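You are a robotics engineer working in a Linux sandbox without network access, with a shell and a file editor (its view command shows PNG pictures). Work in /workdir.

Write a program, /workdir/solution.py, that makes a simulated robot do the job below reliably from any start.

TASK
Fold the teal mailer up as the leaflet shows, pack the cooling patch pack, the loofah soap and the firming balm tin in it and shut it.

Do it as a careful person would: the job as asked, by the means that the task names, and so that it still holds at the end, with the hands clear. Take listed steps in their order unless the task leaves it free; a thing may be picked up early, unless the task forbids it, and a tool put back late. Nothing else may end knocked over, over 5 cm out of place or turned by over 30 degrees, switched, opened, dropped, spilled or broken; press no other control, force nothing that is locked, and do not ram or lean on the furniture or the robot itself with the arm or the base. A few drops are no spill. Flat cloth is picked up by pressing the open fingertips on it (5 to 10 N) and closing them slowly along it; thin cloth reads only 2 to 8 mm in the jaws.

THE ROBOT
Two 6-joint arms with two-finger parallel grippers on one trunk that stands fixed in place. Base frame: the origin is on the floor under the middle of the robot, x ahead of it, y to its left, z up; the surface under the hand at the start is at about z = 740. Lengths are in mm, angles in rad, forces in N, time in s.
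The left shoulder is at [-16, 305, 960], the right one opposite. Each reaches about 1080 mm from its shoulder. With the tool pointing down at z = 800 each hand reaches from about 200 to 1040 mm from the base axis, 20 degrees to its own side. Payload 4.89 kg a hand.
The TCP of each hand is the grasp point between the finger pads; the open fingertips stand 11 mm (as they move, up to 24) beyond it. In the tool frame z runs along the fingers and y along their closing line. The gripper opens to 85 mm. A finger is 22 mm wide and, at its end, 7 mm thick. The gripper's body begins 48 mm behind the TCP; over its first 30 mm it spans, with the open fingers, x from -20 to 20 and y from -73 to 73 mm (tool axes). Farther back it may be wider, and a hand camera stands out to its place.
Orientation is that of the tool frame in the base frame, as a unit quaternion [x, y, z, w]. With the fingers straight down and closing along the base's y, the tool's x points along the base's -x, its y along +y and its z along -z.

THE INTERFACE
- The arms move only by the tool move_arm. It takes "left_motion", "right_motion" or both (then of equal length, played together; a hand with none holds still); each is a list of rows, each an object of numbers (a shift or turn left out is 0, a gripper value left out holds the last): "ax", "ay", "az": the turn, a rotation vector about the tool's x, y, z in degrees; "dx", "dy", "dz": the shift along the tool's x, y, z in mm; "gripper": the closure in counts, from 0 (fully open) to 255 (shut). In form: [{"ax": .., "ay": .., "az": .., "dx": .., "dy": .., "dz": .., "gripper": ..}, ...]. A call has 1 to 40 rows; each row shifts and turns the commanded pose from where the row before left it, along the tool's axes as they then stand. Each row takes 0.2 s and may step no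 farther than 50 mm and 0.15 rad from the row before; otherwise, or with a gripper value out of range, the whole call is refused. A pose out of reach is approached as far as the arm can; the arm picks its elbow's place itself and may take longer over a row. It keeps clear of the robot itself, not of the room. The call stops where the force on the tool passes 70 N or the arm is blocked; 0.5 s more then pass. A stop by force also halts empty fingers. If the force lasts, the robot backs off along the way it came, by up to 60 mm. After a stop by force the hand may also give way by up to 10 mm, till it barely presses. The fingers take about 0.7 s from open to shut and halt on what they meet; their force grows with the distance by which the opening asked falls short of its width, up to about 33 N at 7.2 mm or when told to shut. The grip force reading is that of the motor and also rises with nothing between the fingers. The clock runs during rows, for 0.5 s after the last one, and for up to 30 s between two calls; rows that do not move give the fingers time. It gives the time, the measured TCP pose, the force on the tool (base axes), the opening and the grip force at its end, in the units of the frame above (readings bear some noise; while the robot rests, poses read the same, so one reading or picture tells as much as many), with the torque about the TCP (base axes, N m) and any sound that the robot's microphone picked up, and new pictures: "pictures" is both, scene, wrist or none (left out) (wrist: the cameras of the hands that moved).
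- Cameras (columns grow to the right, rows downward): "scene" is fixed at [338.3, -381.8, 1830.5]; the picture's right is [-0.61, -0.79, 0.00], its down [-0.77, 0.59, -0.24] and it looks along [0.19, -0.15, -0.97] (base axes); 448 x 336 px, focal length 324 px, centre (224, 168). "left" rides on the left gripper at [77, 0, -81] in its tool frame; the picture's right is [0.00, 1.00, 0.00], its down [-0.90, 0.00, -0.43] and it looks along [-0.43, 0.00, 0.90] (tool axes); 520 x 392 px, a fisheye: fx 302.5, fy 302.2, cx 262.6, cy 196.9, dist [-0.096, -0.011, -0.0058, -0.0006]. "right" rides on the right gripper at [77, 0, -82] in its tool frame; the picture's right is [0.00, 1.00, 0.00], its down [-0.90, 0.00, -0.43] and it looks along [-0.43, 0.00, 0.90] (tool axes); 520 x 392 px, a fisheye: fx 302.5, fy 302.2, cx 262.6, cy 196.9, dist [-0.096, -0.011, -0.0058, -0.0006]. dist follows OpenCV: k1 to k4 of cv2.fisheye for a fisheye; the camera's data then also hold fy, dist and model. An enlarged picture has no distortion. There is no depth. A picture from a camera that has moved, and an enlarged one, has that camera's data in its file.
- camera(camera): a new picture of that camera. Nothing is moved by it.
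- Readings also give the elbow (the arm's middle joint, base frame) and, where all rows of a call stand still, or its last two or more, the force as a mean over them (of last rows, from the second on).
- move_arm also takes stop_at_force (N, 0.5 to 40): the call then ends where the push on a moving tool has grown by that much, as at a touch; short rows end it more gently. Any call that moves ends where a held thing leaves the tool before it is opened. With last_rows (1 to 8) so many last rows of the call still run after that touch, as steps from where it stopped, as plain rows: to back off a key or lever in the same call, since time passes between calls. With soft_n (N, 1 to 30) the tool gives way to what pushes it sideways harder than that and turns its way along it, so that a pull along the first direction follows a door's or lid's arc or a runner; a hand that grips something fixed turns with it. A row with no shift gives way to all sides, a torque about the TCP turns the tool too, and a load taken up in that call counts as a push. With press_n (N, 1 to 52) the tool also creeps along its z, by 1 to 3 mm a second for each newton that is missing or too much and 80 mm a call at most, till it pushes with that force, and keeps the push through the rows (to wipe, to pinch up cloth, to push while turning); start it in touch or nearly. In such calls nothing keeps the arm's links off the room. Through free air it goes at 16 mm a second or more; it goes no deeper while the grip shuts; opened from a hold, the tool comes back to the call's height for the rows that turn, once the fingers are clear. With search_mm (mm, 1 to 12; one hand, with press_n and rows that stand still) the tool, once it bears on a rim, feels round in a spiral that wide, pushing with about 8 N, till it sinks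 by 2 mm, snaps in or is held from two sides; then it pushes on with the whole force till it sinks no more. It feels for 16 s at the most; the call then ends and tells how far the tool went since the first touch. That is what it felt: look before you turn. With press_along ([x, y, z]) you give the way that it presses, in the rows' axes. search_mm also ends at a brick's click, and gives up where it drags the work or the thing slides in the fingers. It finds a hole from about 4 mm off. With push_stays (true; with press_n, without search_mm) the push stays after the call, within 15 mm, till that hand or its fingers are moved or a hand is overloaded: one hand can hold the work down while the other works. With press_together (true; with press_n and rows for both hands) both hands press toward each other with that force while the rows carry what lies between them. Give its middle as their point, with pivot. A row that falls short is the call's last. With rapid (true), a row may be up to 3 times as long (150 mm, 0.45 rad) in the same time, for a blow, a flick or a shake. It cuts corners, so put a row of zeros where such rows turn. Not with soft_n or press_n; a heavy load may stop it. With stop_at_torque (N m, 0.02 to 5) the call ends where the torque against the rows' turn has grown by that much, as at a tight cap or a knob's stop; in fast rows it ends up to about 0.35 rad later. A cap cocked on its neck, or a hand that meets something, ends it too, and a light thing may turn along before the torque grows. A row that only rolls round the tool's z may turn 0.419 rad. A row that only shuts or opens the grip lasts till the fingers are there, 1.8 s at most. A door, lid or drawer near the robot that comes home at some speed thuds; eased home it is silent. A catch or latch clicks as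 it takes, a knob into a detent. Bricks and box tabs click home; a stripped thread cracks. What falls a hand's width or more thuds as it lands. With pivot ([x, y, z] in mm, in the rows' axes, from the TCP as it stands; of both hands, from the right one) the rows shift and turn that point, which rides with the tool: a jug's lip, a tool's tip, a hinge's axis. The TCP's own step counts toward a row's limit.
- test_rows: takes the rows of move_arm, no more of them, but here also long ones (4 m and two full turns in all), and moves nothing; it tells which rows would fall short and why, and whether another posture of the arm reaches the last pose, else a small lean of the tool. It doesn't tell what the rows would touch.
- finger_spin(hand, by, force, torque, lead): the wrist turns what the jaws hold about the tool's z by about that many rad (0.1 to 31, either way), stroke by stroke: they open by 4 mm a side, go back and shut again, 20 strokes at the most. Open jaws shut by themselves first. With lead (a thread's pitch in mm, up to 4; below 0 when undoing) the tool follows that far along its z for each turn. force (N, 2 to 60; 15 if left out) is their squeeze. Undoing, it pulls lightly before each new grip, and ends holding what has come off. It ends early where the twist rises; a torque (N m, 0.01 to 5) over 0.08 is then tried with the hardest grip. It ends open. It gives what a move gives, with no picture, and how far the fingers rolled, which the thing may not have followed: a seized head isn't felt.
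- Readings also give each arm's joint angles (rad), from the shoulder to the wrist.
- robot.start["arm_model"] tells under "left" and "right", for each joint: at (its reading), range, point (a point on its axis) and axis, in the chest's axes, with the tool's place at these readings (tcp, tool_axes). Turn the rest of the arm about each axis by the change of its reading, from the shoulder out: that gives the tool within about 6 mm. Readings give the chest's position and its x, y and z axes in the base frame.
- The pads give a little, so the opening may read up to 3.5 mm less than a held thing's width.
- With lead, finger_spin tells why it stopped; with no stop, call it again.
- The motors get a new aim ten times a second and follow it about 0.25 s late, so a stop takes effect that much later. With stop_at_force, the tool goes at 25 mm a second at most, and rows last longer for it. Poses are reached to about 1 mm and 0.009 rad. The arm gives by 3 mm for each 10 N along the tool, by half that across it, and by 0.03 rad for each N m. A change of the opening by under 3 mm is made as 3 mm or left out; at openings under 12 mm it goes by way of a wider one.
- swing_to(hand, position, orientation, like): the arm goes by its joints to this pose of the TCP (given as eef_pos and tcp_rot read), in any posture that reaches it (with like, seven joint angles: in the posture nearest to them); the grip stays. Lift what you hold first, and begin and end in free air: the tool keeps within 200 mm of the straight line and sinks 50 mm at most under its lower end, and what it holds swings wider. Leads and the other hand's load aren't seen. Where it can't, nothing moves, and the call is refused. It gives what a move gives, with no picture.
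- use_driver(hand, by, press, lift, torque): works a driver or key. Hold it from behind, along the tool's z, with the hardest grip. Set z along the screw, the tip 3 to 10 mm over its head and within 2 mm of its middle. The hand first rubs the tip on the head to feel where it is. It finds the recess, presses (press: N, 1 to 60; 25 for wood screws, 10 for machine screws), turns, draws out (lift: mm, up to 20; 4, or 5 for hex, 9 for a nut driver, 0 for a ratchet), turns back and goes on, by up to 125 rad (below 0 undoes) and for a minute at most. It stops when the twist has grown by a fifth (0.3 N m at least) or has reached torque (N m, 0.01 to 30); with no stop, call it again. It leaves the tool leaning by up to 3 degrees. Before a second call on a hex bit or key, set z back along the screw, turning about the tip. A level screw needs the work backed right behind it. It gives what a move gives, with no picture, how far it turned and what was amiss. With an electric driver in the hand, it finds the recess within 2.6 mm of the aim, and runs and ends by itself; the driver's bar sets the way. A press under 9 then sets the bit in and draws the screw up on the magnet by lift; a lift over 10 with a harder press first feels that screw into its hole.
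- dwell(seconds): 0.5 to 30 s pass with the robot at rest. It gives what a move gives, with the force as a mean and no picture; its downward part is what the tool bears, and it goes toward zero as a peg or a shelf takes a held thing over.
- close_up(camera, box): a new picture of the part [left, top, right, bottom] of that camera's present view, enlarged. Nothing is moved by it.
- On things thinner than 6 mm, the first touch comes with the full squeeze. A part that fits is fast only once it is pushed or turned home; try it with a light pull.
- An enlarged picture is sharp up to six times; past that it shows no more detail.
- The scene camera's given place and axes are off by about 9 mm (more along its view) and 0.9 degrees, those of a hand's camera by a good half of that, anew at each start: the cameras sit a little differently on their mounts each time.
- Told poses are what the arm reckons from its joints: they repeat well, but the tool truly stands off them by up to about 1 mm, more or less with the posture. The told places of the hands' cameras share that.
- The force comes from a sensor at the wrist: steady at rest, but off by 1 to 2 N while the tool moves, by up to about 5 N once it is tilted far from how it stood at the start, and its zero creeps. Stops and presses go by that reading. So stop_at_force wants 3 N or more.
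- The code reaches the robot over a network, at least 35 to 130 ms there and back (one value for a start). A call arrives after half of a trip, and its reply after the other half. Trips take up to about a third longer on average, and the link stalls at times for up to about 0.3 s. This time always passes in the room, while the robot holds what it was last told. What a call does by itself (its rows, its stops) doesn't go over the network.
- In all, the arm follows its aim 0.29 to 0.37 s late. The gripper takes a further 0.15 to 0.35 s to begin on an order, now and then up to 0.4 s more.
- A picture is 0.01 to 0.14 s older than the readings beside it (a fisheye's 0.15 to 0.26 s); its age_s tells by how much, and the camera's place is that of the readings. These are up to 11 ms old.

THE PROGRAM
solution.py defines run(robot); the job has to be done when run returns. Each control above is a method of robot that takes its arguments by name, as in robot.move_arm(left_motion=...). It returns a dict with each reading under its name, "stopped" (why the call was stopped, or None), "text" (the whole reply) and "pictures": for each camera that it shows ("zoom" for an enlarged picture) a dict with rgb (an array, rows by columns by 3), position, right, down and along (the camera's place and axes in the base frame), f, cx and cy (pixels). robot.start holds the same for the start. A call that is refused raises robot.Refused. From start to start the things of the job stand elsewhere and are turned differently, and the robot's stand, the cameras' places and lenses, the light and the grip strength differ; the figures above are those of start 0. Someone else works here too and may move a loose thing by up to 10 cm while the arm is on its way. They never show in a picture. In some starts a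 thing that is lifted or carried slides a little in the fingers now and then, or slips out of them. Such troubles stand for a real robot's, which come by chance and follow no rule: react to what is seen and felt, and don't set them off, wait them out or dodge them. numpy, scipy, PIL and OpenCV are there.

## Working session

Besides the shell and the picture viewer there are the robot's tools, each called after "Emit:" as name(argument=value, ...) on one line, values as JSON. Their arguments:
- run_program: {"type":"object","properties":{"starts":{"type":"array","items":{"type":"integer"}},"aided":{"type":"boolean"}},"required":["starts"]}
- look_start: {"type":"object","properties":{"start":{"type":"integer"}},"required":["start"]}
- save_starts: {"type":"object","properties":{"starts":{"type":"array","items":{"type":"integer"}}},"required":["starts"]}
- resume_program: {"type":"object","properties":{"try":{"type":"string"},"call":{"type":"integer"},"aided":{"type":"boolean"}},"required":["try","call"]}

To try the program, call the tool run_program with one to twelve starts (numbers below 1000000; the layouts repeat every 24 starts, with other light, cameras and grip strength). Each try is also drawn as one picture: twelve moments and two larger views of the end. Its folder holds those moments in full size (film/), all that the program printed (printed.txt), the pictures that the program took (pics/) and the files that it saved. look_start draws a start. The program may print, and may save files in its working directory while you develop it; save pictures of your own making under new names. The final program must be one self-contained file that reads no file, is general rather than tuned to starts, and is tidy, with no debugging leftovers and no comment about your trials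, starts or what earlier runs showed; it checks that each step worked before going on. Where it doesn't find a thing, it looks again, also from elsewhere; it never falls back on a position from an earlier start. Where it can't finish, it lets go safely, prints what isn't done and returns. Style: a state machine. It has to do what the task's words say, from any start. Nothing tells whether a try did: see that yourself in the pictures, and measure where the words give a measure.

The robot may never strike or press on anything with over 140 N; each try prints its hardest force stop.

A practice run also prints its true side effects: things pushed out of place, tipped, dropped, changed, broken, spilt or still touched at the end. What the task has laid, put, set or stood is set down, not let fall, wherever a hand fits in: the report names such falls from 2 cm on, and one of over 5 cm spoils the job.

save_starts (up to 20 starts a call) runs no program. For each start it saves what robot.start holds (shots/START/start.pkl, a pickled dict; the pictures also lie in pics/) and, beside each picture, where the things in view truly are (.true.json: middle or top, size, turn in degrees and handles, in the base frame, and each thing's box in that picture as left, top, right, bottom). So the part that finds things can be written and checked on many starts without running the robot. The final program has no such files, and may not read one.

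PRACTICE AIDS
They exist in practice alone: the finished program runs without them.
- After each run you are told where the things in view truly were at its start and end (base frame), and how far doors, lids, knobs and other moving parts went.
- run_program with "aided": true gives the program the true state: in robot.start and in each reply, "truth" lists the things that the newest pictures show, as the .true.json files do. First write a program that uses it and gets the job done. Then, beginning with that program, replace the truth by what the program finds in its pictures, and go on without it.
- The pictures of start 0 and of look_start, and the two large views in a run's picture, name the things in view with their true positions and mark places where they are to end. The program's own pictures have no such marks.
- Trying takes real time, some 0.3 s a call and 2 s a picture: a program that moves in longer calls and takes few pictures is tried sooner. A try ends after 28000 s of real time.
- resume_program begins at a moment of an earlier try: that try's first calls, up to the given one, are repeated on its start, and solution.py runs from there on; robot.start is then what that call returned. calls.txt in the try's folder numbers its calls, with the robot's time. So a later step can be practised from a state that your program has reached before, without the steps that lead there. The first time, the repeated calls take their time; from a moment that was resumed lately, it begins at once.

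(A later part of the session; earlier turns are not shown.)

View /tmp/m.png

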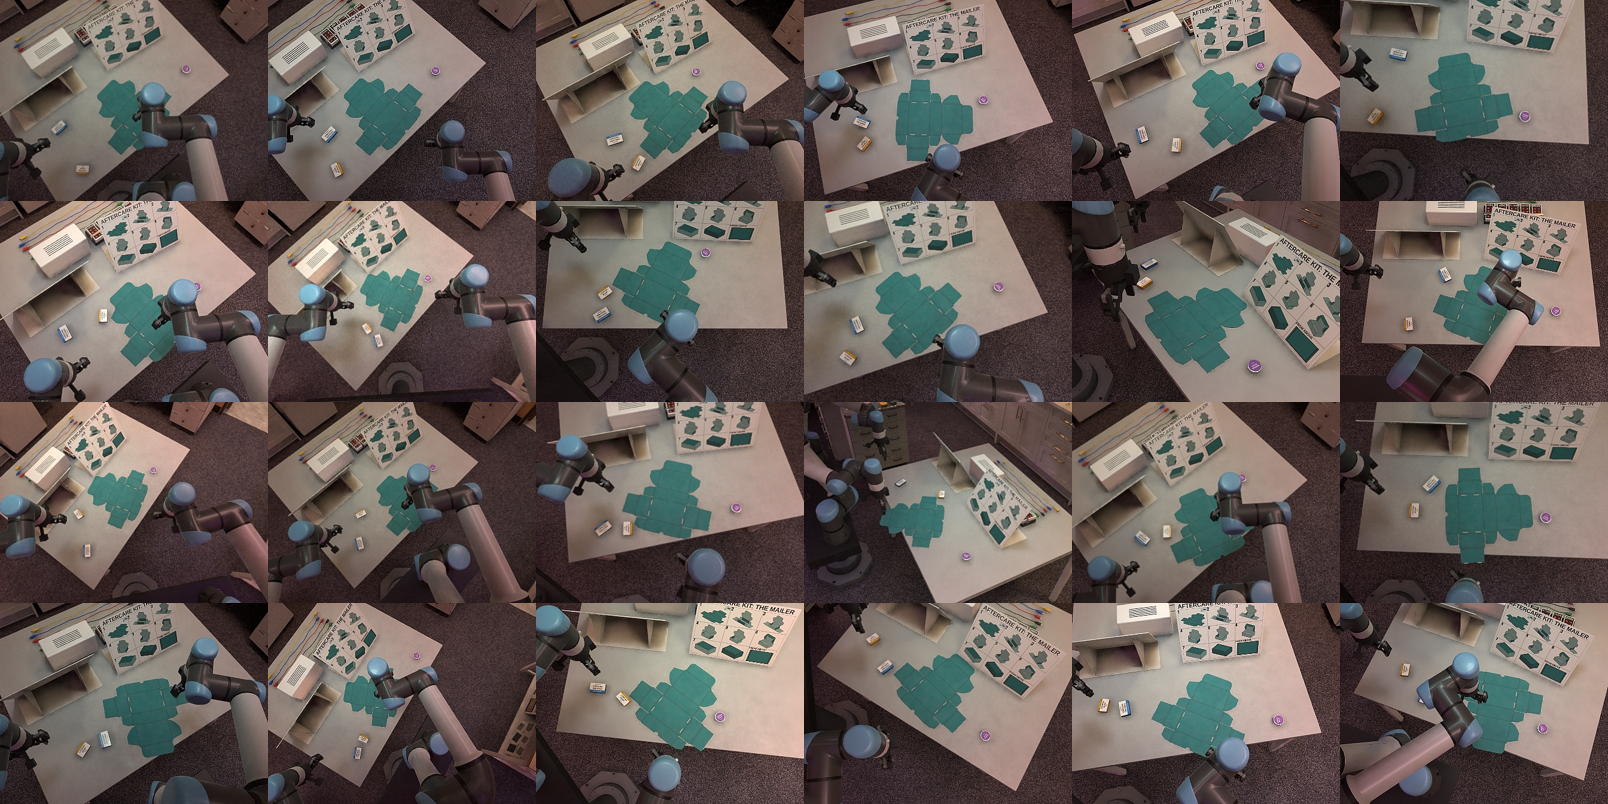

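```bash
cd /workdir && ls && wc -l dev/*.py && nproc
```

```text
__pycache__
dev
mk.sh
mont.py
ortho.py
pics
runs
shots
solution.py
start0
tools_truth.py
  211 dev/a_motion.py
   17 dev/b_card.py
  110 dev/c_slide.py
  128 dev/d_fold.py
    2 dev/r1.py
   20 dev/t1.py
   19 dev/t2.py
   28 dev/t3.py
   25 dev/t4.py
   14 dev/t5.py
   21 dev/t6.py
   10 dev/t7.py
   20 dev/t8.py
   12 dev/t9.py
    8 dev/u1.py
   13 dev/u2.py
   20 dev/u3.py
   11 dev/u4.py
   30 dev/u5.py
   28 dev/u6.py
   40 dev/u7.py
   37 dev/x1.py
   18 dev/x2.py
   26 dev/x3.py
   52 dev/x4.py
    2 dev/x5.py
    7 dev/x6.py
   33 dev/y1.py
   32 dev/z_dev.py
  994 total
2
```

```bash
cd /workdir && cat dev/a_motion.py dev/b_card.py
```

```text
import re

import cv2
import numpy as np
from scipy.spatial.transform import Rotation

# ---------------------------------------------------------------- geometry
UP = np.array([0.0, 0.0, 1.0])
TOOL_DOWN = np.diag([-1.0, 1.0, -1.0])
TIP = 24.0                     # shut fingertips beyond the TCP
TIP_HALF = (11.0, 7.5)         # half sizes of the shut fingertips along the tool's x and y
SHUT, OPEN = 0.0, 85.3


def sin(degrees):
    return np.sin(np.radians(degrees))


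def cos(degrees):
    return np.cos(np.radians(degrees))


def wrap(degrees, period=360.0):
    return (degrees + period / 2) % period - period / 2


def turn(axis, degrees):
    return Rotation.from_rotvec(np.radians(degrees) * np.asarray(axis, float)).as_matrix()


def attitude(lean=(0.0, 0.0), spin=0.0):
    """Tool pointing down, spun about the vertical, its back end then leaned along `lean` (degrees)."""
    return turn((-lean[1], lean[0], 0.0), 1.0) @ turn(UP, spin) @ TOOL_DOWN


def lean_and_spin(rot):
    """The inverse of attitude, as one vector."""
    back = -rot[:, 2]
    flat = np.hypot(back[0], back[1])
    lean = back[:2] * np.degrees(np.arctan2(flat, back[2])) / max(flat, 1e-9)
    rest = turn((-lean[1], lean[0], 0.0), -1.0) @ rot @ TOOL_DOWN
    return np.array([lean[0], lean[1], np.degrees(np.arctan2(rest[1, 0], rest[0, 0]))])


def span(start, end, step):
    """Values after `start` up to `end`, at most `step` apart."""
    return np.linspace(start, end, max(1, int(np.ceil(abs(end - start) / step))) + 1)[1:]


class Frame:
    """A level frame: its origin in the base frame and the heading of its x axis."""

    def __init__(self, origin, yaw):
        self.origin = np.array(origin, float)
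        self.yaw = float(yaw)
        self.rot = turn(UP, yaw)

    def point(self, *p):
        return self.origin + np.asarray(p if len(p) == 3 else p[0], float) @ self.rot.T

    def local(self, p):
        return (np.asarray(p, float) - self.origin) @ self.rot

    def pose(self, p, tool):
        return self.point(p), self.rot @ tool


def tool(lean_x=0.0, lean_y=0.0, spin=0.0):
    """An attitude in the mailer's frame. At spin 0 the jaws close along x and the camera is in front."""
    return attitude((lean_x, lean_y), spin + 90.0)


def against(point, normal, rot):
    """Where the shut fingertips' middle is when they touch a face at about `point`."""
    normal = np.asarray(normal, float)
    return np.asarray(point, float) + normal * (np.abs(normal @ rot[:, :2]) @ TIP_HALF)


# ---------------------------------------------------------------- arms
class Hand:
    """One arm. It keeps the commanded pose of the shut fingertips, from which all rows are reckoned."""

    def __init__(self, arms, name, side):
        self.arms, self.name, self.side = arms, name, side
        self.axis = np.array([60.0, -420.0 * side, 960.0])
        self.width = self.read("grip_width")
        self.sync()

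    def read(self, what):
        return self.arms.last[f"{self.name}_{what}"]

    def measured(self):
        rot = Rotation.from_quat(self.read("tcp_rot")).as_matrix()
        return np.array(self.read("eef_pos")) + TIP * rot[:, 2], rot

    def force(self):
        return np.array(self.read("wrist_force"))

    def sync(self):
        self.tip, self.rot = self.measured()

    def stretch(self, tip, rot):
        """Distance from shoulder to wrist that a pose takes; the straight arm has 817."""
        wrist = tip - (242.0 + TIP) * rot[:, 2] - self.axis
        out = np.sqrt(max(wrist[0] ** 2 + wrist[1] ** 2 - 133.0 ** 2, 1.0))
        heading = np.arctan2(wrist[1], wrist[0]) - np.arctan2(-133.0, out)
        tilt = np.arctan2(rot[0, 2] * np.cos(heading) + rot[1, 2] * np.sin(heading), -rot[2, 2])
        return np.hypot(out - 100.0 * np.cos(tilt), wrist[2] - 100.0 * np.sin(tilt))

    def angles(self, tip, rot):
        """Lean and spin of a pose, the spin counted so that the wrist stays within its range."""
        angles, out = lean_and_spin(rot), tip - 266.0 * rot[:, 2] - self.axis
        neutral = np.degrees(np.arctan2(out[1], out[0]))
        angles[2] = neutral + wrap(angles[2] - neutral)
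        return angles

    def poses(self, path, step, angle):
        """The path's waypoints (tip, attitude or None, perhaps an opening) cut into poses one row apart."""
        tip, rot, width, out = self.tip, self.rot, self.width, []
        for goal, goal_rot, *opening in path:
            a, b = self.angles(tip, rot), self.angles(goal, rot if goal_rot is None else goal_rot)
            wider = opening[0] - width if opening else 0.0
            count = max(np.linalg.norm(goal - tip) / step, np.linalg.norm(b - a) / angle, abs(wider) / step / 1.5)
            for t in span(0, 1, 1 / max(count, 1)):
                between = a + t * (b - a)
                out.append((tip + t * (goal - tip), attitude(between[:2], between[2]), width + t * wider))
            tip, rot, width = out[-1]
        return out

    def rows(self, poses):
        rows = []
        for tip, rot, width in poses:
            shift = (tip - TIP * rot[:, 2] - self.tip + TIP * self.rot[:, 2]) @ self.rot
            twist = Rotation.from_matrix(self.rot.T @ rot).as_rotvec(degrees=True)
            rows.append(dict(zip(("dx", "dy", "dz", "ax", "ay", "az"), map(float, (*shift, *twist)))))
            rows[-1]["gripper"] = int(np.clip(round(255 * (1 - width / OPEN)), 0, 255))
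            self.tip, self.rot, self.width = tip, rot, width
        return rows

    def move(self, path, width=None, **options):
        return self.arms.move({self: path}, {self: width}, **options)

    def shift(self, by, **options):
        return self.move([(self.tip + by, None)], **options)

    def set_grip(self, width, rows=5):
        return self.move([(self.tip, None)] * rows, width)

    def touch(self, by, force=4.0, step=2.0):
        """Moves by at most `by`; tells whether the tool met something on the way."""
        stopped = self.shift(by, step=step, stop_at_force=force)
        self.sync()
        return bool(stopped)

    def press(self, force):
        """Creeps down till it pushes with `force`, and keeps the push."""
        self.move([(self.tip, None)] * 5, press_n=force, push_stays=True,
                  press_along=[float(v) for v in -UP @ self.rot])
        tip = self.measured()[0]
        self.tip = np.array([self.tip[0], self.tip[1], tip[2] - 0.3 * self.force()[2]])


class Arms:
    def __init__(self, robot):
        self.robot = robot
        self.last, self.clicks = dict(robot.start), 0
        self.left, self.right = Hand(self, "left", -1), Hand(self, "right", 1)
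        self.both = (self.left, self.right)

    def on(self, side):
        return self.right if side > 0 else self.left

    def note(self, reply):
        self.last.update(reply)
        self.clicks += reply["text"].count("click")
        return reply

    def move(self, paths, widths=None, step=40.0, angle=7.0, carrying=False, **options):
        """Plays one path for each hand together, the jaws going to `widths` at once. Returns why it stopped, or None."""
        for hand, width in (widths or {}).items():
            hand.width = hand.width if width is None else width
        poses = {hand: hand.poses(path, step, angle) for hand, path in paths.items()}
        count, first = max(map(len, poses.values())), 0
        while first < count:
            motions = {}
            for hand, own in poses.items():
                own = (own + own[-1:] * (count - len(own)))[first:first + 40]
                motions[hand.name + "_motion"] = hand.rows(own)
            reply = self.note(self.robot.move_arm(**motions, **options))
            stopped = reply["stopped"] or ("out of reach" if "out of reach" in reply["text"] else None)
            if not stopped:
                first += 40
                continue
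            for hand in paths:
                hand.sync()
            if carrying or "left the tool" not in stopped:
                return stopped
            first += int(re.search(r"row (\d+)", stopped).group(1))
        return None

    def can_reach(self, paths):
        """Whether the hands could follow these paths (of equal length) together."""
        motions = {}
        for hand, path in paths.items():
            commanded = hand.tip, hand.rot
            motions[hand.name + "_motion"] = hand.rows([(tip, rot, hand.width) for tip, rot in path])
            hand.tip, hand.rot = commanded
        return "every row is in reach" in self.robot.test_rows(**motions)["text"]

    def wait(self, seconds):
        self.note(self.robot.dwell(seconds=seconds))


# ---------------------------------------------------------------- the mailer
# Its frame: origin on the table under the middle of the base, y toward the lid, x to the right.
CARD = 3.0                     # thickness
HINGE_Z = CARD / 2
HALF_DEPTH, WALL = 56.5, 61.0  # from the middle to the front and back creases; height of the walls
SIDE_X, TOP, INNER = 93.2, 6.7, 59.0
EAR_X, WING_X = 90.0, 82.0
LID, FLAP = 110.0, 56.0
HALF_OUTLINE = [
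    (0, -107.5), (7, -110.4), (10, -117.5), (91, -117.5), (91, -116), (118, -114), (142.3, -100), (142.3, -58.3),
    (155, -58.3), (155, -55.5), (220, -51.7), (220, 51.7), (155, 55.5), (155, 58.3), (142.3, 58.3), (142.3, 100),
    (118, 114), (91, 116), (91, 118), (83, 120), (96, 124.5), (107.7, 133.5), (122.7, 150), (134.2, 166.8),
    (134.2, 203.5), (83, 221), (83, 227.8), (77.5, 227.8), (77.5, 262), (75.5, 272), (71, 278), (64, 282.3),
    (55, 283.5)]
OUTLINE = np.array(HALF_OUTLINE + [(-x, y) for x, y in HALF_OUTLINE[:0:-1]], float)
```

```bash
cd /workdir && cat dev/c_slide.py dev/d_fold.py dev/z_dev.py dev/u7.py dev/r1.py
```

```text
# ---------------------------------------------------------------- sliding the blank
FRICTION_MIDDLE, FRICTION_RADIUS = 55j, 140.0
# Hollow corners of the outline: where a fingertip sits, the way it comes in, the ways it can push (degrees).
NOOKS = [(152 - 69j, 135, (100, 120, 140, 160, 175)), (152 + 69j, 225, (185, 200, 220, 240, 260)),
         (122 + 127j, 190, (160, 180, 200, 220, 240)), (88 + 232j, 215, (185, 200, 220, 240))]
NOOKS += [(-seat.conjugate(), 180 - entry, tuple(180 - way for way in ways)) for seat, entry, ways in NOOKS]
STROKE_STEP, STROKE_STEPS = 10.0, 36


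def heading(degrees):
    return np.exp(1j * np.radians(degrees))


def flat(p):
    return complex(p[0], p[1])


def solid(c, z):
    return np.array([c.real, c.imag, z])


class Slider:
    """Plans fingertip pushes on the flat blank. Places in the table's plane are complex numbers."""

    def __init__(self, arms, table, obstacles):
        self.arms, self.table, self.obstacles = arms, table, [flat(p) for p in obstacles]
        self.strokes = [(seat, entry, way) for seat, entry, ways in NOOKS for way in ways]
        self.seats = np.array([[seat] for seat, _, _ in self.strokes])
        ways = heading(np.array([[way] for _, _, way in self.strokes]))
        lever = self.seats - FRICTION_MIDDLE
        spin = (lever.conjugate() * ways).imag / FRICTION_RADIUS ** 2 + 1e-9
        pivot = FRICTION_MIDDLE + 1j * ways / spin
        lengths = STROKE_STEP * np.arange(STROKE_STEPS + 1)
        self.turns = np.exp(1j * np.sign(spin) * lengths / np.abs(self.seats - pivot))
        self.shifts = pivot * (1 - self.turns)
        self.hull = cv2.convexHull(OUTLINE.astype(np.float32))[:, 0] @ np.array([1, 1j])

    def in_table(self, c):
        return (c - flat(self.table.origin)) * heading(-self.table.yaw)

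    def trouble(self, place, facing):
        """How far the blank in these poses is into the back of the table, toward an edge or into a thing."""
        deepest = self.in_table(place[..., None] + facing[..., None] * self.hull).imag.max(-1)
        middle = self.in_table(place + facing * FRICTION_MIDDLE)
        out = [deepest - FREE_DEPTH, 90 - middle.imag, 150 - middle.real]
        return np.array(out + [55 - gap_to_outline((p - place) / facing) for p in self.obstacles]).clip(0)

    def successors(self, place, facing):
        places, facings = place + facing * self.shifts, facing * self.turns
        trouble = self.trouble(places, facings)
        fine = (trouble <= trouble[:, :, :1] + 2).all(0)
        finger = places + facings * self.seats
        depth = self.in_table(finger).imag
        fine &= (depth > 15) & (depth < FREE_DEPTH - 20)
        for p in self.obstacles:
            fine &= np.abs(finger - p) > 85
        reach = [np.abs(finger - flat(hand.axis)) for hand in self.arms.both]
        by_hand = np.logical_and.accumulate([fine & (r > 340) & (r < 930) for r in reach], axis=2)
        by_hand[:, :, 0] = False
        return places, facings, by_hand.any(0)

    @staticmethod
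    def miss(place, facing, goal):
        return np.hypot(np.abs(place - flat(goal.origin)), 3.5 * np.angle(facing / heading(goal.yaw), deg=True))

    def plan(self, now, goal, near):
        """The first push of the shortest series that brings the blank near the goal: (stroke, steps) or None."""
        beam = [(flat(now.origin), heading(now.yaw), None)]
        best = (self.miss(*beam[0][:2], goal) - 3, None)
        for depth in range(5):
            found = []
            for place, facing, first in beam:
                places, facings, fine = self.successors(place, facing)
                miss = self.miss(places, facings, goal)
                found += [(miss[k, n], places[k, n], facings[k, n], first or (k, n)) for k, n in np.argwhere(fine)]
            found.sort(key=lambda node: node[0])
            if found and found[0][0] + 8 * depth < best[0]:
                best = (found[0][0] + 8 * depth, found[0][3])
            if not found or found[0][0] < near:
                break
            cells = {}
            for _, place, facing, first in found:
                cells.setdefault((round(place.real / 35), round(place.imag / 35), round(np.angle(facing) / 0.2)),
                                 (place, facing, first))
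                if len(cells) == 80:
                    break
            beam = list(cells.values())
        return best[1]

    def finger_path(self, now, stroke, steps):
        """Where the fingertip comes down, and its way from the nook on."""
        seat, entry, _ = self.strokes[stroke]
        place, facing = flat(now.origin), heading(now.yaw)
        way = place + facing * (self.shifts[stroke, :steps + 1] + self.turns[stroke, :steps + 1] * seat)
        return place + facing * (seat - 22 * heading(entry)), way


def gap_to_outline(places, cell=4.0, size=320):
    """Distance from places in the mailer's frame to the flat blank."""
    if not hasattr(gap_to_outline, "grid"):
        clear = np.ones((size, size), np.uint8)
        cv2.fillPoly(clear, [np.round(OUTLINE / cell + size / 2).astype(np.int32)], 0)
        gap_to_outline.grid = cv2.distanceTransform(clear, cv2.DIST_L2, 5) * cell
    column, row = (np.clip(np.round(v / cell + size / 2), 0, size - 1).astype(int) for v in (places.real, places.imag))
    return gap_to_outline.grid[row, column]


FREE_DEPTH = 440.0


# ---------------------------------------------------------------- folding
def hold_down(hand, box, x, y, rot, force):
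    """Pins the card to the table with the shut fingertips."""
    spot = against((x, y, CARD), UP, rot)
    hand.move([box.pose(spot + 90 * UP, rot), box.pose(spot + 6 * UP, rot)], width=SHUT)
    hand.sync()
    hand.press(force)


def let_go(hand, height=90.0):
    hand.shift(25 * UP, step=12)
    hand.sync()
    hand.shift((height - 12) * UP)


def front_wall_path(x, lean, angles):
    """Fingertip places that carry the front wall round its crease; first its edge rides on the finger's side."""
    back, ramp = np.array([0, -sin(lean), cos(lean)]), np.array([0, cos(lean), sin(lean)])
    places = []
    for a in angles:
        along, outward = np.array([0, -cos(a), sin(a)]), np.array([0, -sin(a), -cos(a)])
        edge = np.array([x, -HALF_DEPTH, HINGE_Z]) + WALL * along + HINGE_Z * outward
        corner = edge - 17 * (back if a < 90 - lean else along)
        places.append(corner - TIP_HALF[0] * ramp - 2 * outward)
    return places


def raise_front(arms, box, worker, lean, spin):
    holder, s = arms.on(-worker.side), worker.side
    rot = tool(0, -lean, spin)
    path = front_wall_path(25 * s, lean, [0, *span(0, 134, 6)])
    clear = path[0] + [0, -22, 0]
    worker.move([box.pose(clear + 90 * UP, rot)], width=SHUT)
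    hold_down(holder, box, 10 * s, 22, tool(-28 * s, 5, -90 * s), 45)
    worker.move([box.pose(clear, rot)], step=25)
    return rot, path




def on_front_wall(box, hand, pitch=0.0, lift=0.0):
    """The pose of a hand that grips the front wall, the blank tipped up about its front crease and lifted."""
    angle = REST - pitch
    tip = np.array([0, -HALF_DEPTH - 24 * cos(angle), HINGE_Z + 24 * sin(angle) + lift])
    return box.pose(tip, tool(0, angle - 90, 90 * hand.side))


def grip_front_wall(box, hand):
    hand.move([on_front_wall(box, hand, lift=70)], width=45)
    hand.move([on_front_wall(box, hand)], step=25)
    hand.set_grip(SHUT)


def release_front_wall(box, hand):
    hand.set_grip(35)
    hand.move([on_front_wall(box, hand, lift=70)])


def behind_lid(box, side, angle):
    """The pose of a finger that bears the lid by its flap, at this angle round the back crease."""
    rot = tool(side * np.interp(angle, (22, 60), (65, 55)), 0, -90 * side)
    along, outward = np.array([0, cos(angle), sin(angle)]), np.array([0, sin(angle), -cos(angle)])
    return box.pose(np.array([60 * side, HALF_DEPTH, HINGE_Z]) + 200 * along + 14 * outward, rot)


def hold_side(hand, box):
    hold_down(hand, box, 135 * hand.side, -5, tool(38 * hand.side, 0, 90 * hand.side), 25)


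def ear_pose(box, side, end, angle, clear=0.0):
    """The pose of a finger on the outer face of an ear (end: -1 front, 1 back) folded by this angle."""
    rot = tool(45 * side, 0, 90 * side)
    along, outward = np.array([side * cos(angle), -end * sin(angle), 0]), np.array([side * sin(angle), end * cos(angle), 0])
    touch = np.array([EAR_X * side, end * (HALF_DEPTH + 3), 18]) + 35 * along + (HINGE_Z + clear) * outward
    return box.pose(against(touch, outward, rot), rot)


def drawn_back(pose, by):
    return pose[0] - by * pose[1][:, 2], pose[1]


REST = 80.0


def drag(hand, box, goal):
    """Slides the mailer along the table by its front wall."""
    grip_front_wall(box, hand)
    turned = wrap(goal.yaw - box.yaw)
    between = [Frame(box.origin + t * (goal.origin - box.origin), box.yaw + t * turned) for t in span(0, 1, 0.25)]
    hand.move([on_front_wall(frame, hand, lift=1.0) for frame in between], step=15, angle=4)
    release_front_wall(goal, hand)


def wall_grip(box, hand, angle=REST, lift=0.0, roll=0.0):
    """The pose of a hand that grips the front wall near its own end, out of the other hand's way."""
    tip = np.array([30 * hand.side, -HALF_DEPTH - 26 * cos(angle), HINGE_Z + 26 * sin(angle) + lift])
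    return box.pose(tip, turn((1, 0, 0), 90 - angle) @ tool((25 + roll) * hand.side, 0, 90 * hand.side))


def under_side(box, side, angle):
    """The pose of a finger that bears a side's three panels, at this angle round their first crease."""
    lean, spin, y = (np.interp(angle, (15, 45, 100), v) for v in ((55, 55, 30), (90, 90, 0), (-36, -25, -12)))
    rot = tool(lean * side, 0, spin * side)
    along, outward = np.array([side * cos(angle), 0, sin(angle)]), np.array([side * sin(angle), 0, -cos(angle)])
    tip = np.array([SIDE_X * side, y, HINGE_Z]) + 108 * along + 12 * outward
    return box.pose([tip[0], y, max(tip[2], 13)], rot)


def reach_of_tips(width):
    """How far the fingertips stand behind their shut place at this opening."""
    return 57 * (1 - np.sqrt(1 - (max(width / 2 - 5, 0) / 57) ** 2))


def over_side(box, side, x, z, lean, width):
    """The pose of a hand whose inner pad ends at (x, z)."""
    rot = tool(lean * side)
    outward = np.array([side * cos(lean), 0, -sin(lean)])
    return *box.pose(np.array([x * side, -12, z]) + width / 2 * outward + reach_of_tips(width) * rot[:, 2], rot), width


def behind_wall(box, side, angle, radius=54.0):
    """The pose of a finger on the outer face of the back wall."""
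    rot = tool(22 * side, 25, 90 * side)
    along, outward = np.array([0, cos(angle), sin(angle)]), np.array([0, sin(angle), -cos(angle)])
    touch = np.array([-10 * side, HALF_DEPTH, HINGE_Z]) + radius * along + HINGE_Z * outward
    return box.pose(against(touch, outward, rot), rot)

# ---------------------------------------------------------------- dev helpers
import time
np.set_printoptions(precision=1,suppress=True,linewidth=200)
class Dev:
    def __init__(s,arms):
        s.a=arms; s.T={}; s.t0=time.time()
        old=arms.note
        def note(r):
            s.take(r)
            if r.get('stopped'): print('   STOP',r['stopped'])
            t=r.get('text','')
            for l in t.split('\n'):
                if any(k in l.lower() for k in('sound','click','thud','short','crack','heard')): print('   TXT',l[:200])
            return old(r)
        arms.note=note; s.take(arms.robot.start)
    def take(s,r):
        for t in r.get('truth') or []: s.T[t['name'].replace('teal mailer ','')]=t
    def look(s,*cams):
        for c in cams or ('scene',): s.a.note(s.a.robot.camera(camera=c))
    def zoom(s,F,half=55,at=(0,30,30)):
        cam=s.a.note(s.a.robot.camera(camera='scene'))['pictures']['scene']
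        d=F.point(*at)-cam['position']; c=np.array([d@cam['right'],d@cam['down']])/(d@cam['along'])*cam['f']+[cam['cx'],cam['cy']]
        s.a.note(s.a.robot.close_up(camera='scene',box=[int(max(0,c[0]-half*4/3)),int(max(0,c[1]-half)),int(min(447,c[0]+half*4/3)),int(min(335,c[1]+half))]))
    def frame(s):
        m=s.T['teal mailer']; return Frame([m['centre'][0],m['centre'][1],740.0],m['yaw'])
    def angles(s,tag=''):
        sh=lambda k:''.join(w[0] for w in k.split()).upper()
        m=s.T['teal mailer']
        print(f"{tag} t={s.a.last['clock']:.0f}",' '.join(f"{sh(k)}={v['now']:.0f}" for k,v in sorted(s.T.items()) if 'now' in v and abs(v['now'])>0.5),m['centre'],m['yaw'],m['tilt'])
    def hand(s,h,F,tag=''):
        print(f"  {tag} {h.name} tip={F.local(h.measured()[0])} cmd={F.local(h.tip)} F={h.force()@F.rot} w={h.read('grip_width')} st={h.stretch(h.tip,h.rot):.0f}")
LID_HINGE=np.array([0,57.6,62.5])
def upright(a): return np.array([0,-sin(a),cos(a)])
def wing_pose(box,s,a,clear=0):
    rot=tool(45*s,0,0)
    along,outward=np.array([s*cos(a),-sin(a),0]),np.array([s*sin(a),cos(a),0])
    return box.pose(against(LID_HINGE+[WING_X*s,0,65]+35*along+(HINGE_Z+clear)*outward,outward,rot),rot)
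def on_flap(box,hand,x,lid,flap,out):
    return box.pose(LID_HINGE+[x,0,0]+LID*upright(lid)+out*upright(lid+flap),tool(0,-lid-flap,90*hand.side))
def wing(arms,D,F,W,to):
    s=W.side; H=arms.on(-s); first=wing_pose(F,s,0,18)
    W.move([F.pose((230*s,0,200),tool(30*s))],SHUT)
    hold_down(H,Frame(F.origin+UP*61,F.yaw),-99*s,-5,tool(-22*s,0,-90*s),30)
    W.move([drawn_back(first,90),first]); W.move([wing_pose(F,s,a) for a in span(-10,40,10)],step=10); D.look(W.name); D.angles('40')
    W.move([wing_pose(F,s,a) for a in span(40,to,10)],step=10); D.look(W.name); D.angles('wing'); D.hand(W,F)
    arms.wait(3)
    W.move([wing_pose(F,s,a) for a in span(to,70,16)]+[drawn_back(wing_pose(F,s,70),110)],step=25)
    D.look(W.name); D.angles('rest')
def apex(box,hand,lid,flap,lean,a,slack=0.0):
    hinge=LID_HINGE+LID*upright(lid); rot=tool(0,-lean,90*hand.side)
    front=hinge+a*upright(lid+flap)+HINGE_Z*upright(lid+flap-90)
    across,normal=upright(lean-90),upright(lid-90)
    width=((hinge-front)@normal+HINGE_Z+slack)/(across@normal)
    return *box.pose(front+across*width/2+reach_of_tips(width)*rot[:,2],rot),width
def back_finger(box,hand,lid,lean,width,deep=0):
    rot=tool(0,-lean,90*hand.side)
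    p=LID_HINGE+80*upright(lid)+(HINGE_Z-deep)*upright(lid-90)
    return *box.pose(p-upright(lean-90)*width/2+reach_of_tips(width)*rot[:,2],rot),width
def closing(arms,D):
    L,R=arms.both; D.look(); F=D.frame()
    wing(arms,D,F,R,152); let_go(L); F=D.frame(); wing(arms,D,F,L,160); F=D.frame(); L,R=R,L
    R.move([F.pose((-150,20,250),tool(-10,0,-90)),on_flap(F,R,0,0,0,75)],45)
    R.move([on_flap(F,R,0,0,0,14)],step=25); R.set_grip(SHUT)
    R.move([on_flap(F,R,0,-18*t,90*t,14) for t in span(0,1,0.07)],step=15); D.look(); D.angles('flap'); D.hand(R,F); arms.wait(3)
    R.move([on_flap(F,R,0,-18*t,45+45*t,14) for t in span(1,0,0.2)],step=15); R.set_grip(30); R.move([on_flap(F,R,0,0,45,85)]); D.look(); D.angles('rest')
    p=apex(F,R,0,25,0,38,25); R.move([(p[0]+UP*25,*p[1:]),p]); D.look('right'); D.angles('above')
    R.move([apex(F,R,0,a,0,38,np.interp(a,(25,90,105),(25,8,0))) for a in span(25,105,8)],step=8); D.look('right','left'); D.angles('astride'); D.hand(R,F)
    for a,b in ((0,20),(20,40),(40,56),(56,66)):
        R.move([apex(F,R,l,np.interp(l,(0,50,66),(105,112,108)),l/3,35) for l in span(a,b,4)],step=8); D.look('right'); D.angles(b)
    R.move([back_finger(F,R,68,15,62),back_finger(F,R,76,5,68),back_finger(F,R,90,0,68)],step=6); D.look('right'); D.angles('down'); D.hand(R,F)
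    R.move([back_finger(F,R,92,0,68,3)],step=3); D.hand(R,F); arms.wait(4); let_go(R); let_go(L); arms.wait(5); D.look('right','left'); D.angles('end')
def run(robot):
    arms=Arms(robot); D=Dev(arms); closing(arms,D)
```

Emit:
resume_program(try="043_start9", call=274, aided=true)

```text
start 9: the program ran to its end; ended at 658 s after 59 calls; force stops 1, the hardest at 74 N; side effects: none; picture: runs/044_start9/film.png
truly, at the start (base frame, mm): teal mailer middle [734.0, 91.0, 741.0], turned -19.0 degrees; cooling patch pack middle [563.0, 356.0, 749.0], turned 53.0 degrees; teal mailer inside top [735.0, 94.0, 743.0], turned -19.0 degrees; loofah soap middle [419.0, 309.0, 750.0], turned -97.0 degrees; firming balm tin middle [1046.0, -174.0, 749.0], turned 58.0 degrees; wiring chart middle [768.0, 598.0, 873.0], turned 135.0 degrees; teal mailer front wall middle [705.0, 9.0, 741.0], turned to 0.0 degrees (shut 90.0, open 0.0); teal mailer left front ear middle [597.0, 48.0, 741.0], turned to -0.0 degrees (shut 90.0, open 0.0); teal mailer left lid wing middle [693.0, 289.0, 741.0], turned to 0.0 degrees (shut 90.0, open 0.0); teal mailer right front ear middle [814.0, -28.0, 741.0], turned to -0.0 degrees (shut 90.0, open 0.0); teal mailer tuck flap middle [818.0, 331.0, 741.0], turned to -0.0 degrees (shut 90.0, open 0.0); teal mailer left outer wall middle [617.0, 132.0, 741.0], turned to -0.0 degrees (shut 90.0, open 0.0); teal mailer left wall top middle [585.0, 143.0, 741.0], turned to 0.0 degrees (shut 90.0, open 0.0); teal mailer left back ear middle [654.0, 210.0, 741.0], turned to 0.0 degrees (shut 90.0, open 0.0); teal mailer lid middle [791.0, 253.0, 741.0], turned to -0.0 degrees (shut 90.0, open 0.0); teal mailer right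 outer wall middle [851.0, 50.0, 741.0], turned to -0.0 degrees (shut 90.0, open 0.0)
truly, at the end (base frame, mm): teal mailer middle [600.0, 137.0, 741.0], turned -54.0 degrees; cooling patch pack middle [572.0, 189.0, 752.0], turned 31.0 degrees; teal mailer inside top [603.0, 140.0, 743.0], turned -54.0 degrees; loofah soap middle [592.0, 127.0, 753.0], turned -144.0 degrees; firming balm tin middle [653.0, 114.0, 753.0], turned 81.0 degrees; teal mailer tuck flap middle [609.0, 144.0, 920.0], turned to 60.8 degrees (shut 90.0, open 0.0); teal mailer right lid wing middle [669.0, 83.0, 854.0], turned to 82.2 degrees (shut 90.0, open 0.0); teal mailer lid middle [637.0, 164.0, 857.0], turned to 9.1 degrees (shut 90.0, open 0.0); teal mailer right wall top middle [652.0, 64.0, 802.0], turned to 93.4 degrees (shut 90.0, open 0.0); teal mailer left lid wing middle [571.0, 219.0, 854.0], turned to 86.5 degrees (shut 90.0, open 0.0); teal mailer right outer wall middle [654.0, 61.0, 772.0], turned to 89.6 degrees (shut 90.0, open 0.0); teal mailer back wall middle [645.0, 170.0, 772.0], turned to 90.6 degrees (shut 90.0, open 0.0); teal mailer left wall top middle [547.0, 210.0, 802.0], turned to 91.0 degrees (shut 90.0, open 0.0); teal mailer front wall middle [553.0, 104.0, 772.0], turned to 89.5 degrees (shut 90.0, open 0.0); teal mailer left inner wall middle [549.0, 207.0, 772.0], turned to 88.3 degrees (shut 90.0, open 0.0); teal mailer left outer wall middle [545.0, 213.0, 772.0], turned to 89.5 degrees (shut 90.0, open 0.0)
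truly, parts that move: teal mailer front wall turns from 90 (shut) to 0 (open) degrees: 0 at the start, 0 to 89.5 on the way, 89.5 at the end; teal mailer left front ear turns from 90 (shut) to 0 (open) degrees: -0 at the start, -0 to 89.9 on the way, 89.5 at the end; teal mailer left lid wing turns from 90 (shut) to 0 (open) degrees: 0 at the start, -10.7 to 151.9 on the way, 86.5 at the end; teal mailer right front ear turns from 90 (shut) to 0 (open) degrees: -0 at the start, -0 to 90 on the way, 89.6 at the end; teal mailer tuck flap turns from 90 (shut) to 0 (open) degrees: -0 at the start, -0 to 131.6 on the way, 60.8 at the end; teal mailer left outer wall turns from 90 (shut) to 0 (open) degrees: -0 at the start, -0 to 90.3 on the way, 89.5 at the end; teal mailer left wall top turns from 90 (shut) to 0 (open) degrees: 0 at the start, 0 to 92.2 on the way, 91 at the end; teal mailer left back ear turns from 90 (shut) to 0 (open) degrees: 0 at the start, 0 to 0 on the way, 0 at the end
WT=88 TF=1 [654.0, 160.0, 741.0] -71.0 0
40 t=593 BW=91 FW=89 LFE=90 LIW=88 LLW=14 LOW=90 LWT=91 L=10 RFE=90 RIW=92 RLW=82 ROW=90 RWT=88 TF=1 [653.0, 160.0, 742.0] -71.0 0
wing t=596 BW=91 FW=89 LFE=90 LIW=88 LLW=152 LOW=90 LWT=91 L=-4 RFE=90 RIW=92 RLW=82 ROW=90 RWT=88 TF=1 [653.0, 160.0, 742.0] -70.0 0
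   left tip=[-54.7  33.4 126.5] cmd=[-53.8  32.8 127.5] F=[-1.8 -0.9  0.4] w=0.0 st=438
rest t=603 BW=89 FW=89 LFE=90 LIW=88 LLW=87 LOW=90 LWT=91 L=-1 RFE=90 RIW=92 RLW=82 ROW=90 RWT=88 TF=1 [654.0, 160.0, 741.0] -71.0 0
flap t=616 BW=86 FW=90 LFE=90 LIW=88 LLW=87 LOW=90 LWT=91 L=-10 RFE=90 RIW=92 RLW=82 ROW=90 RWT=88 TF=86 [656.0, 161.0, 742.0] -71.0 0
   left tip=[  0.5  76.6 173.4] cmd=[ -0.   78.3 171.4] F=[-5.5 -2.5  2.5] w=3.2 st=480
rest t=625 BW=90 FW=90 LFE=90 LIW=88 LLW=87 LOW=90 LWT=91 L=1 RFE=90 RIW=92 RLW=82 ROW=90 RWT=88 TF=44 [656.0, 161.0, 741.0] -71.0 0
above t=627 BW=90 FW=90 LFE=90 LIW=88 LLW=87 LOW=90 LWT=91 L=1 RFE=90 RIW=92 RLW=82 ROW=90 RWT=88 TF=44 [656.0, 161.0, 741.0] -71.0 0
astride t=631 BW=90 FW=90 LFE=90 LIW=88 LLW=87 LOW=90 LWT=91 L=4 RFE=90 RIW=92 RLW=82 ROW=90 RWT=88 TF=99 [656.0, 161.0, 741.0] -71.0 0
   left tip=[  0.2  39.6 163.8] cmd=[ -0.   39.8 162.3] F=[ 0.3 -2.3  4.8] w=38.9 st=602
20 t=633 BW=91 FW=90 LFE=90 LIW=88 LLW=87 LOW=90 LWT=91 L=21 RFE=90 RIW=92 RLW=82 ROW=90 RWT=88 TF=104 [656.0, 161.0, 741.0] -71.0 0
40 t=635 BW=91 FW=90 LFE=90 LIW=88 LLW=87 LOW=90 LWT=91 L=27 RFE=90 RIW=85 RLW=82 ROW=90 RWT=95 TF=108 [654.0, 161.0, 742.0] -70.0 0
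56 t=636 BW=91 FW=90 LFE=90 LIW=88 LLW=87 LOW=90 LWT=91 L=27 RFE=90 RIW=85 RLW=82 ROW=90 RWT=95 TF=131 [634.0, 156.0, 741.0] -60.0 0
66 t=638 BW=91 FW=90 LFE=90 LIW=88 LLW=87 LOW=90 LWT=91 L=27 RFE=90 RIW=85 RLW=81 ROW=90 RWT=96 TF=100 [634.0, 156.0, 742.0] -59.0 0
down t=642 BW=91 FW=90 LFE=90 LIW=88 LLW=86 LOW=90 LWT=91 L=26 RFE=90 RIW=86 RLW=82 ROW=90 RWT=95 TF=96 [610.0, 144.0, 741.0] -55.0 0
   left tip=[  0.4 -45.5  87.5] cmd=[  0.  -56.4  56.1] F=[-12.3  -0.6  62.3] w=76.8 st=504
   STOP stopped in row 2 (left hand): the force on the tool passed its limit at 74 N (the readings are from after the stop); the commanded pose is now the measured one
   left tip=[ -0.1 -43.8  91.7] cmd=[ -0.1 -43.8  91.7] F=[-4.7 -3.9 14.2] w=68.4 st=484
   STOP stopped in row 3 (left hand): the held thing left the tool; the commanded pose is now the measured one
end t=658 BW=91 FW=90 LFE=90 LIW=88 LLW=86 LOW=90 LWT=91 L=9 RFE=90 RIW=86 RLW=82 ROW=90 RWT=93 TF=61 [600.0, 137.0, 741.0] -54.0 0
```

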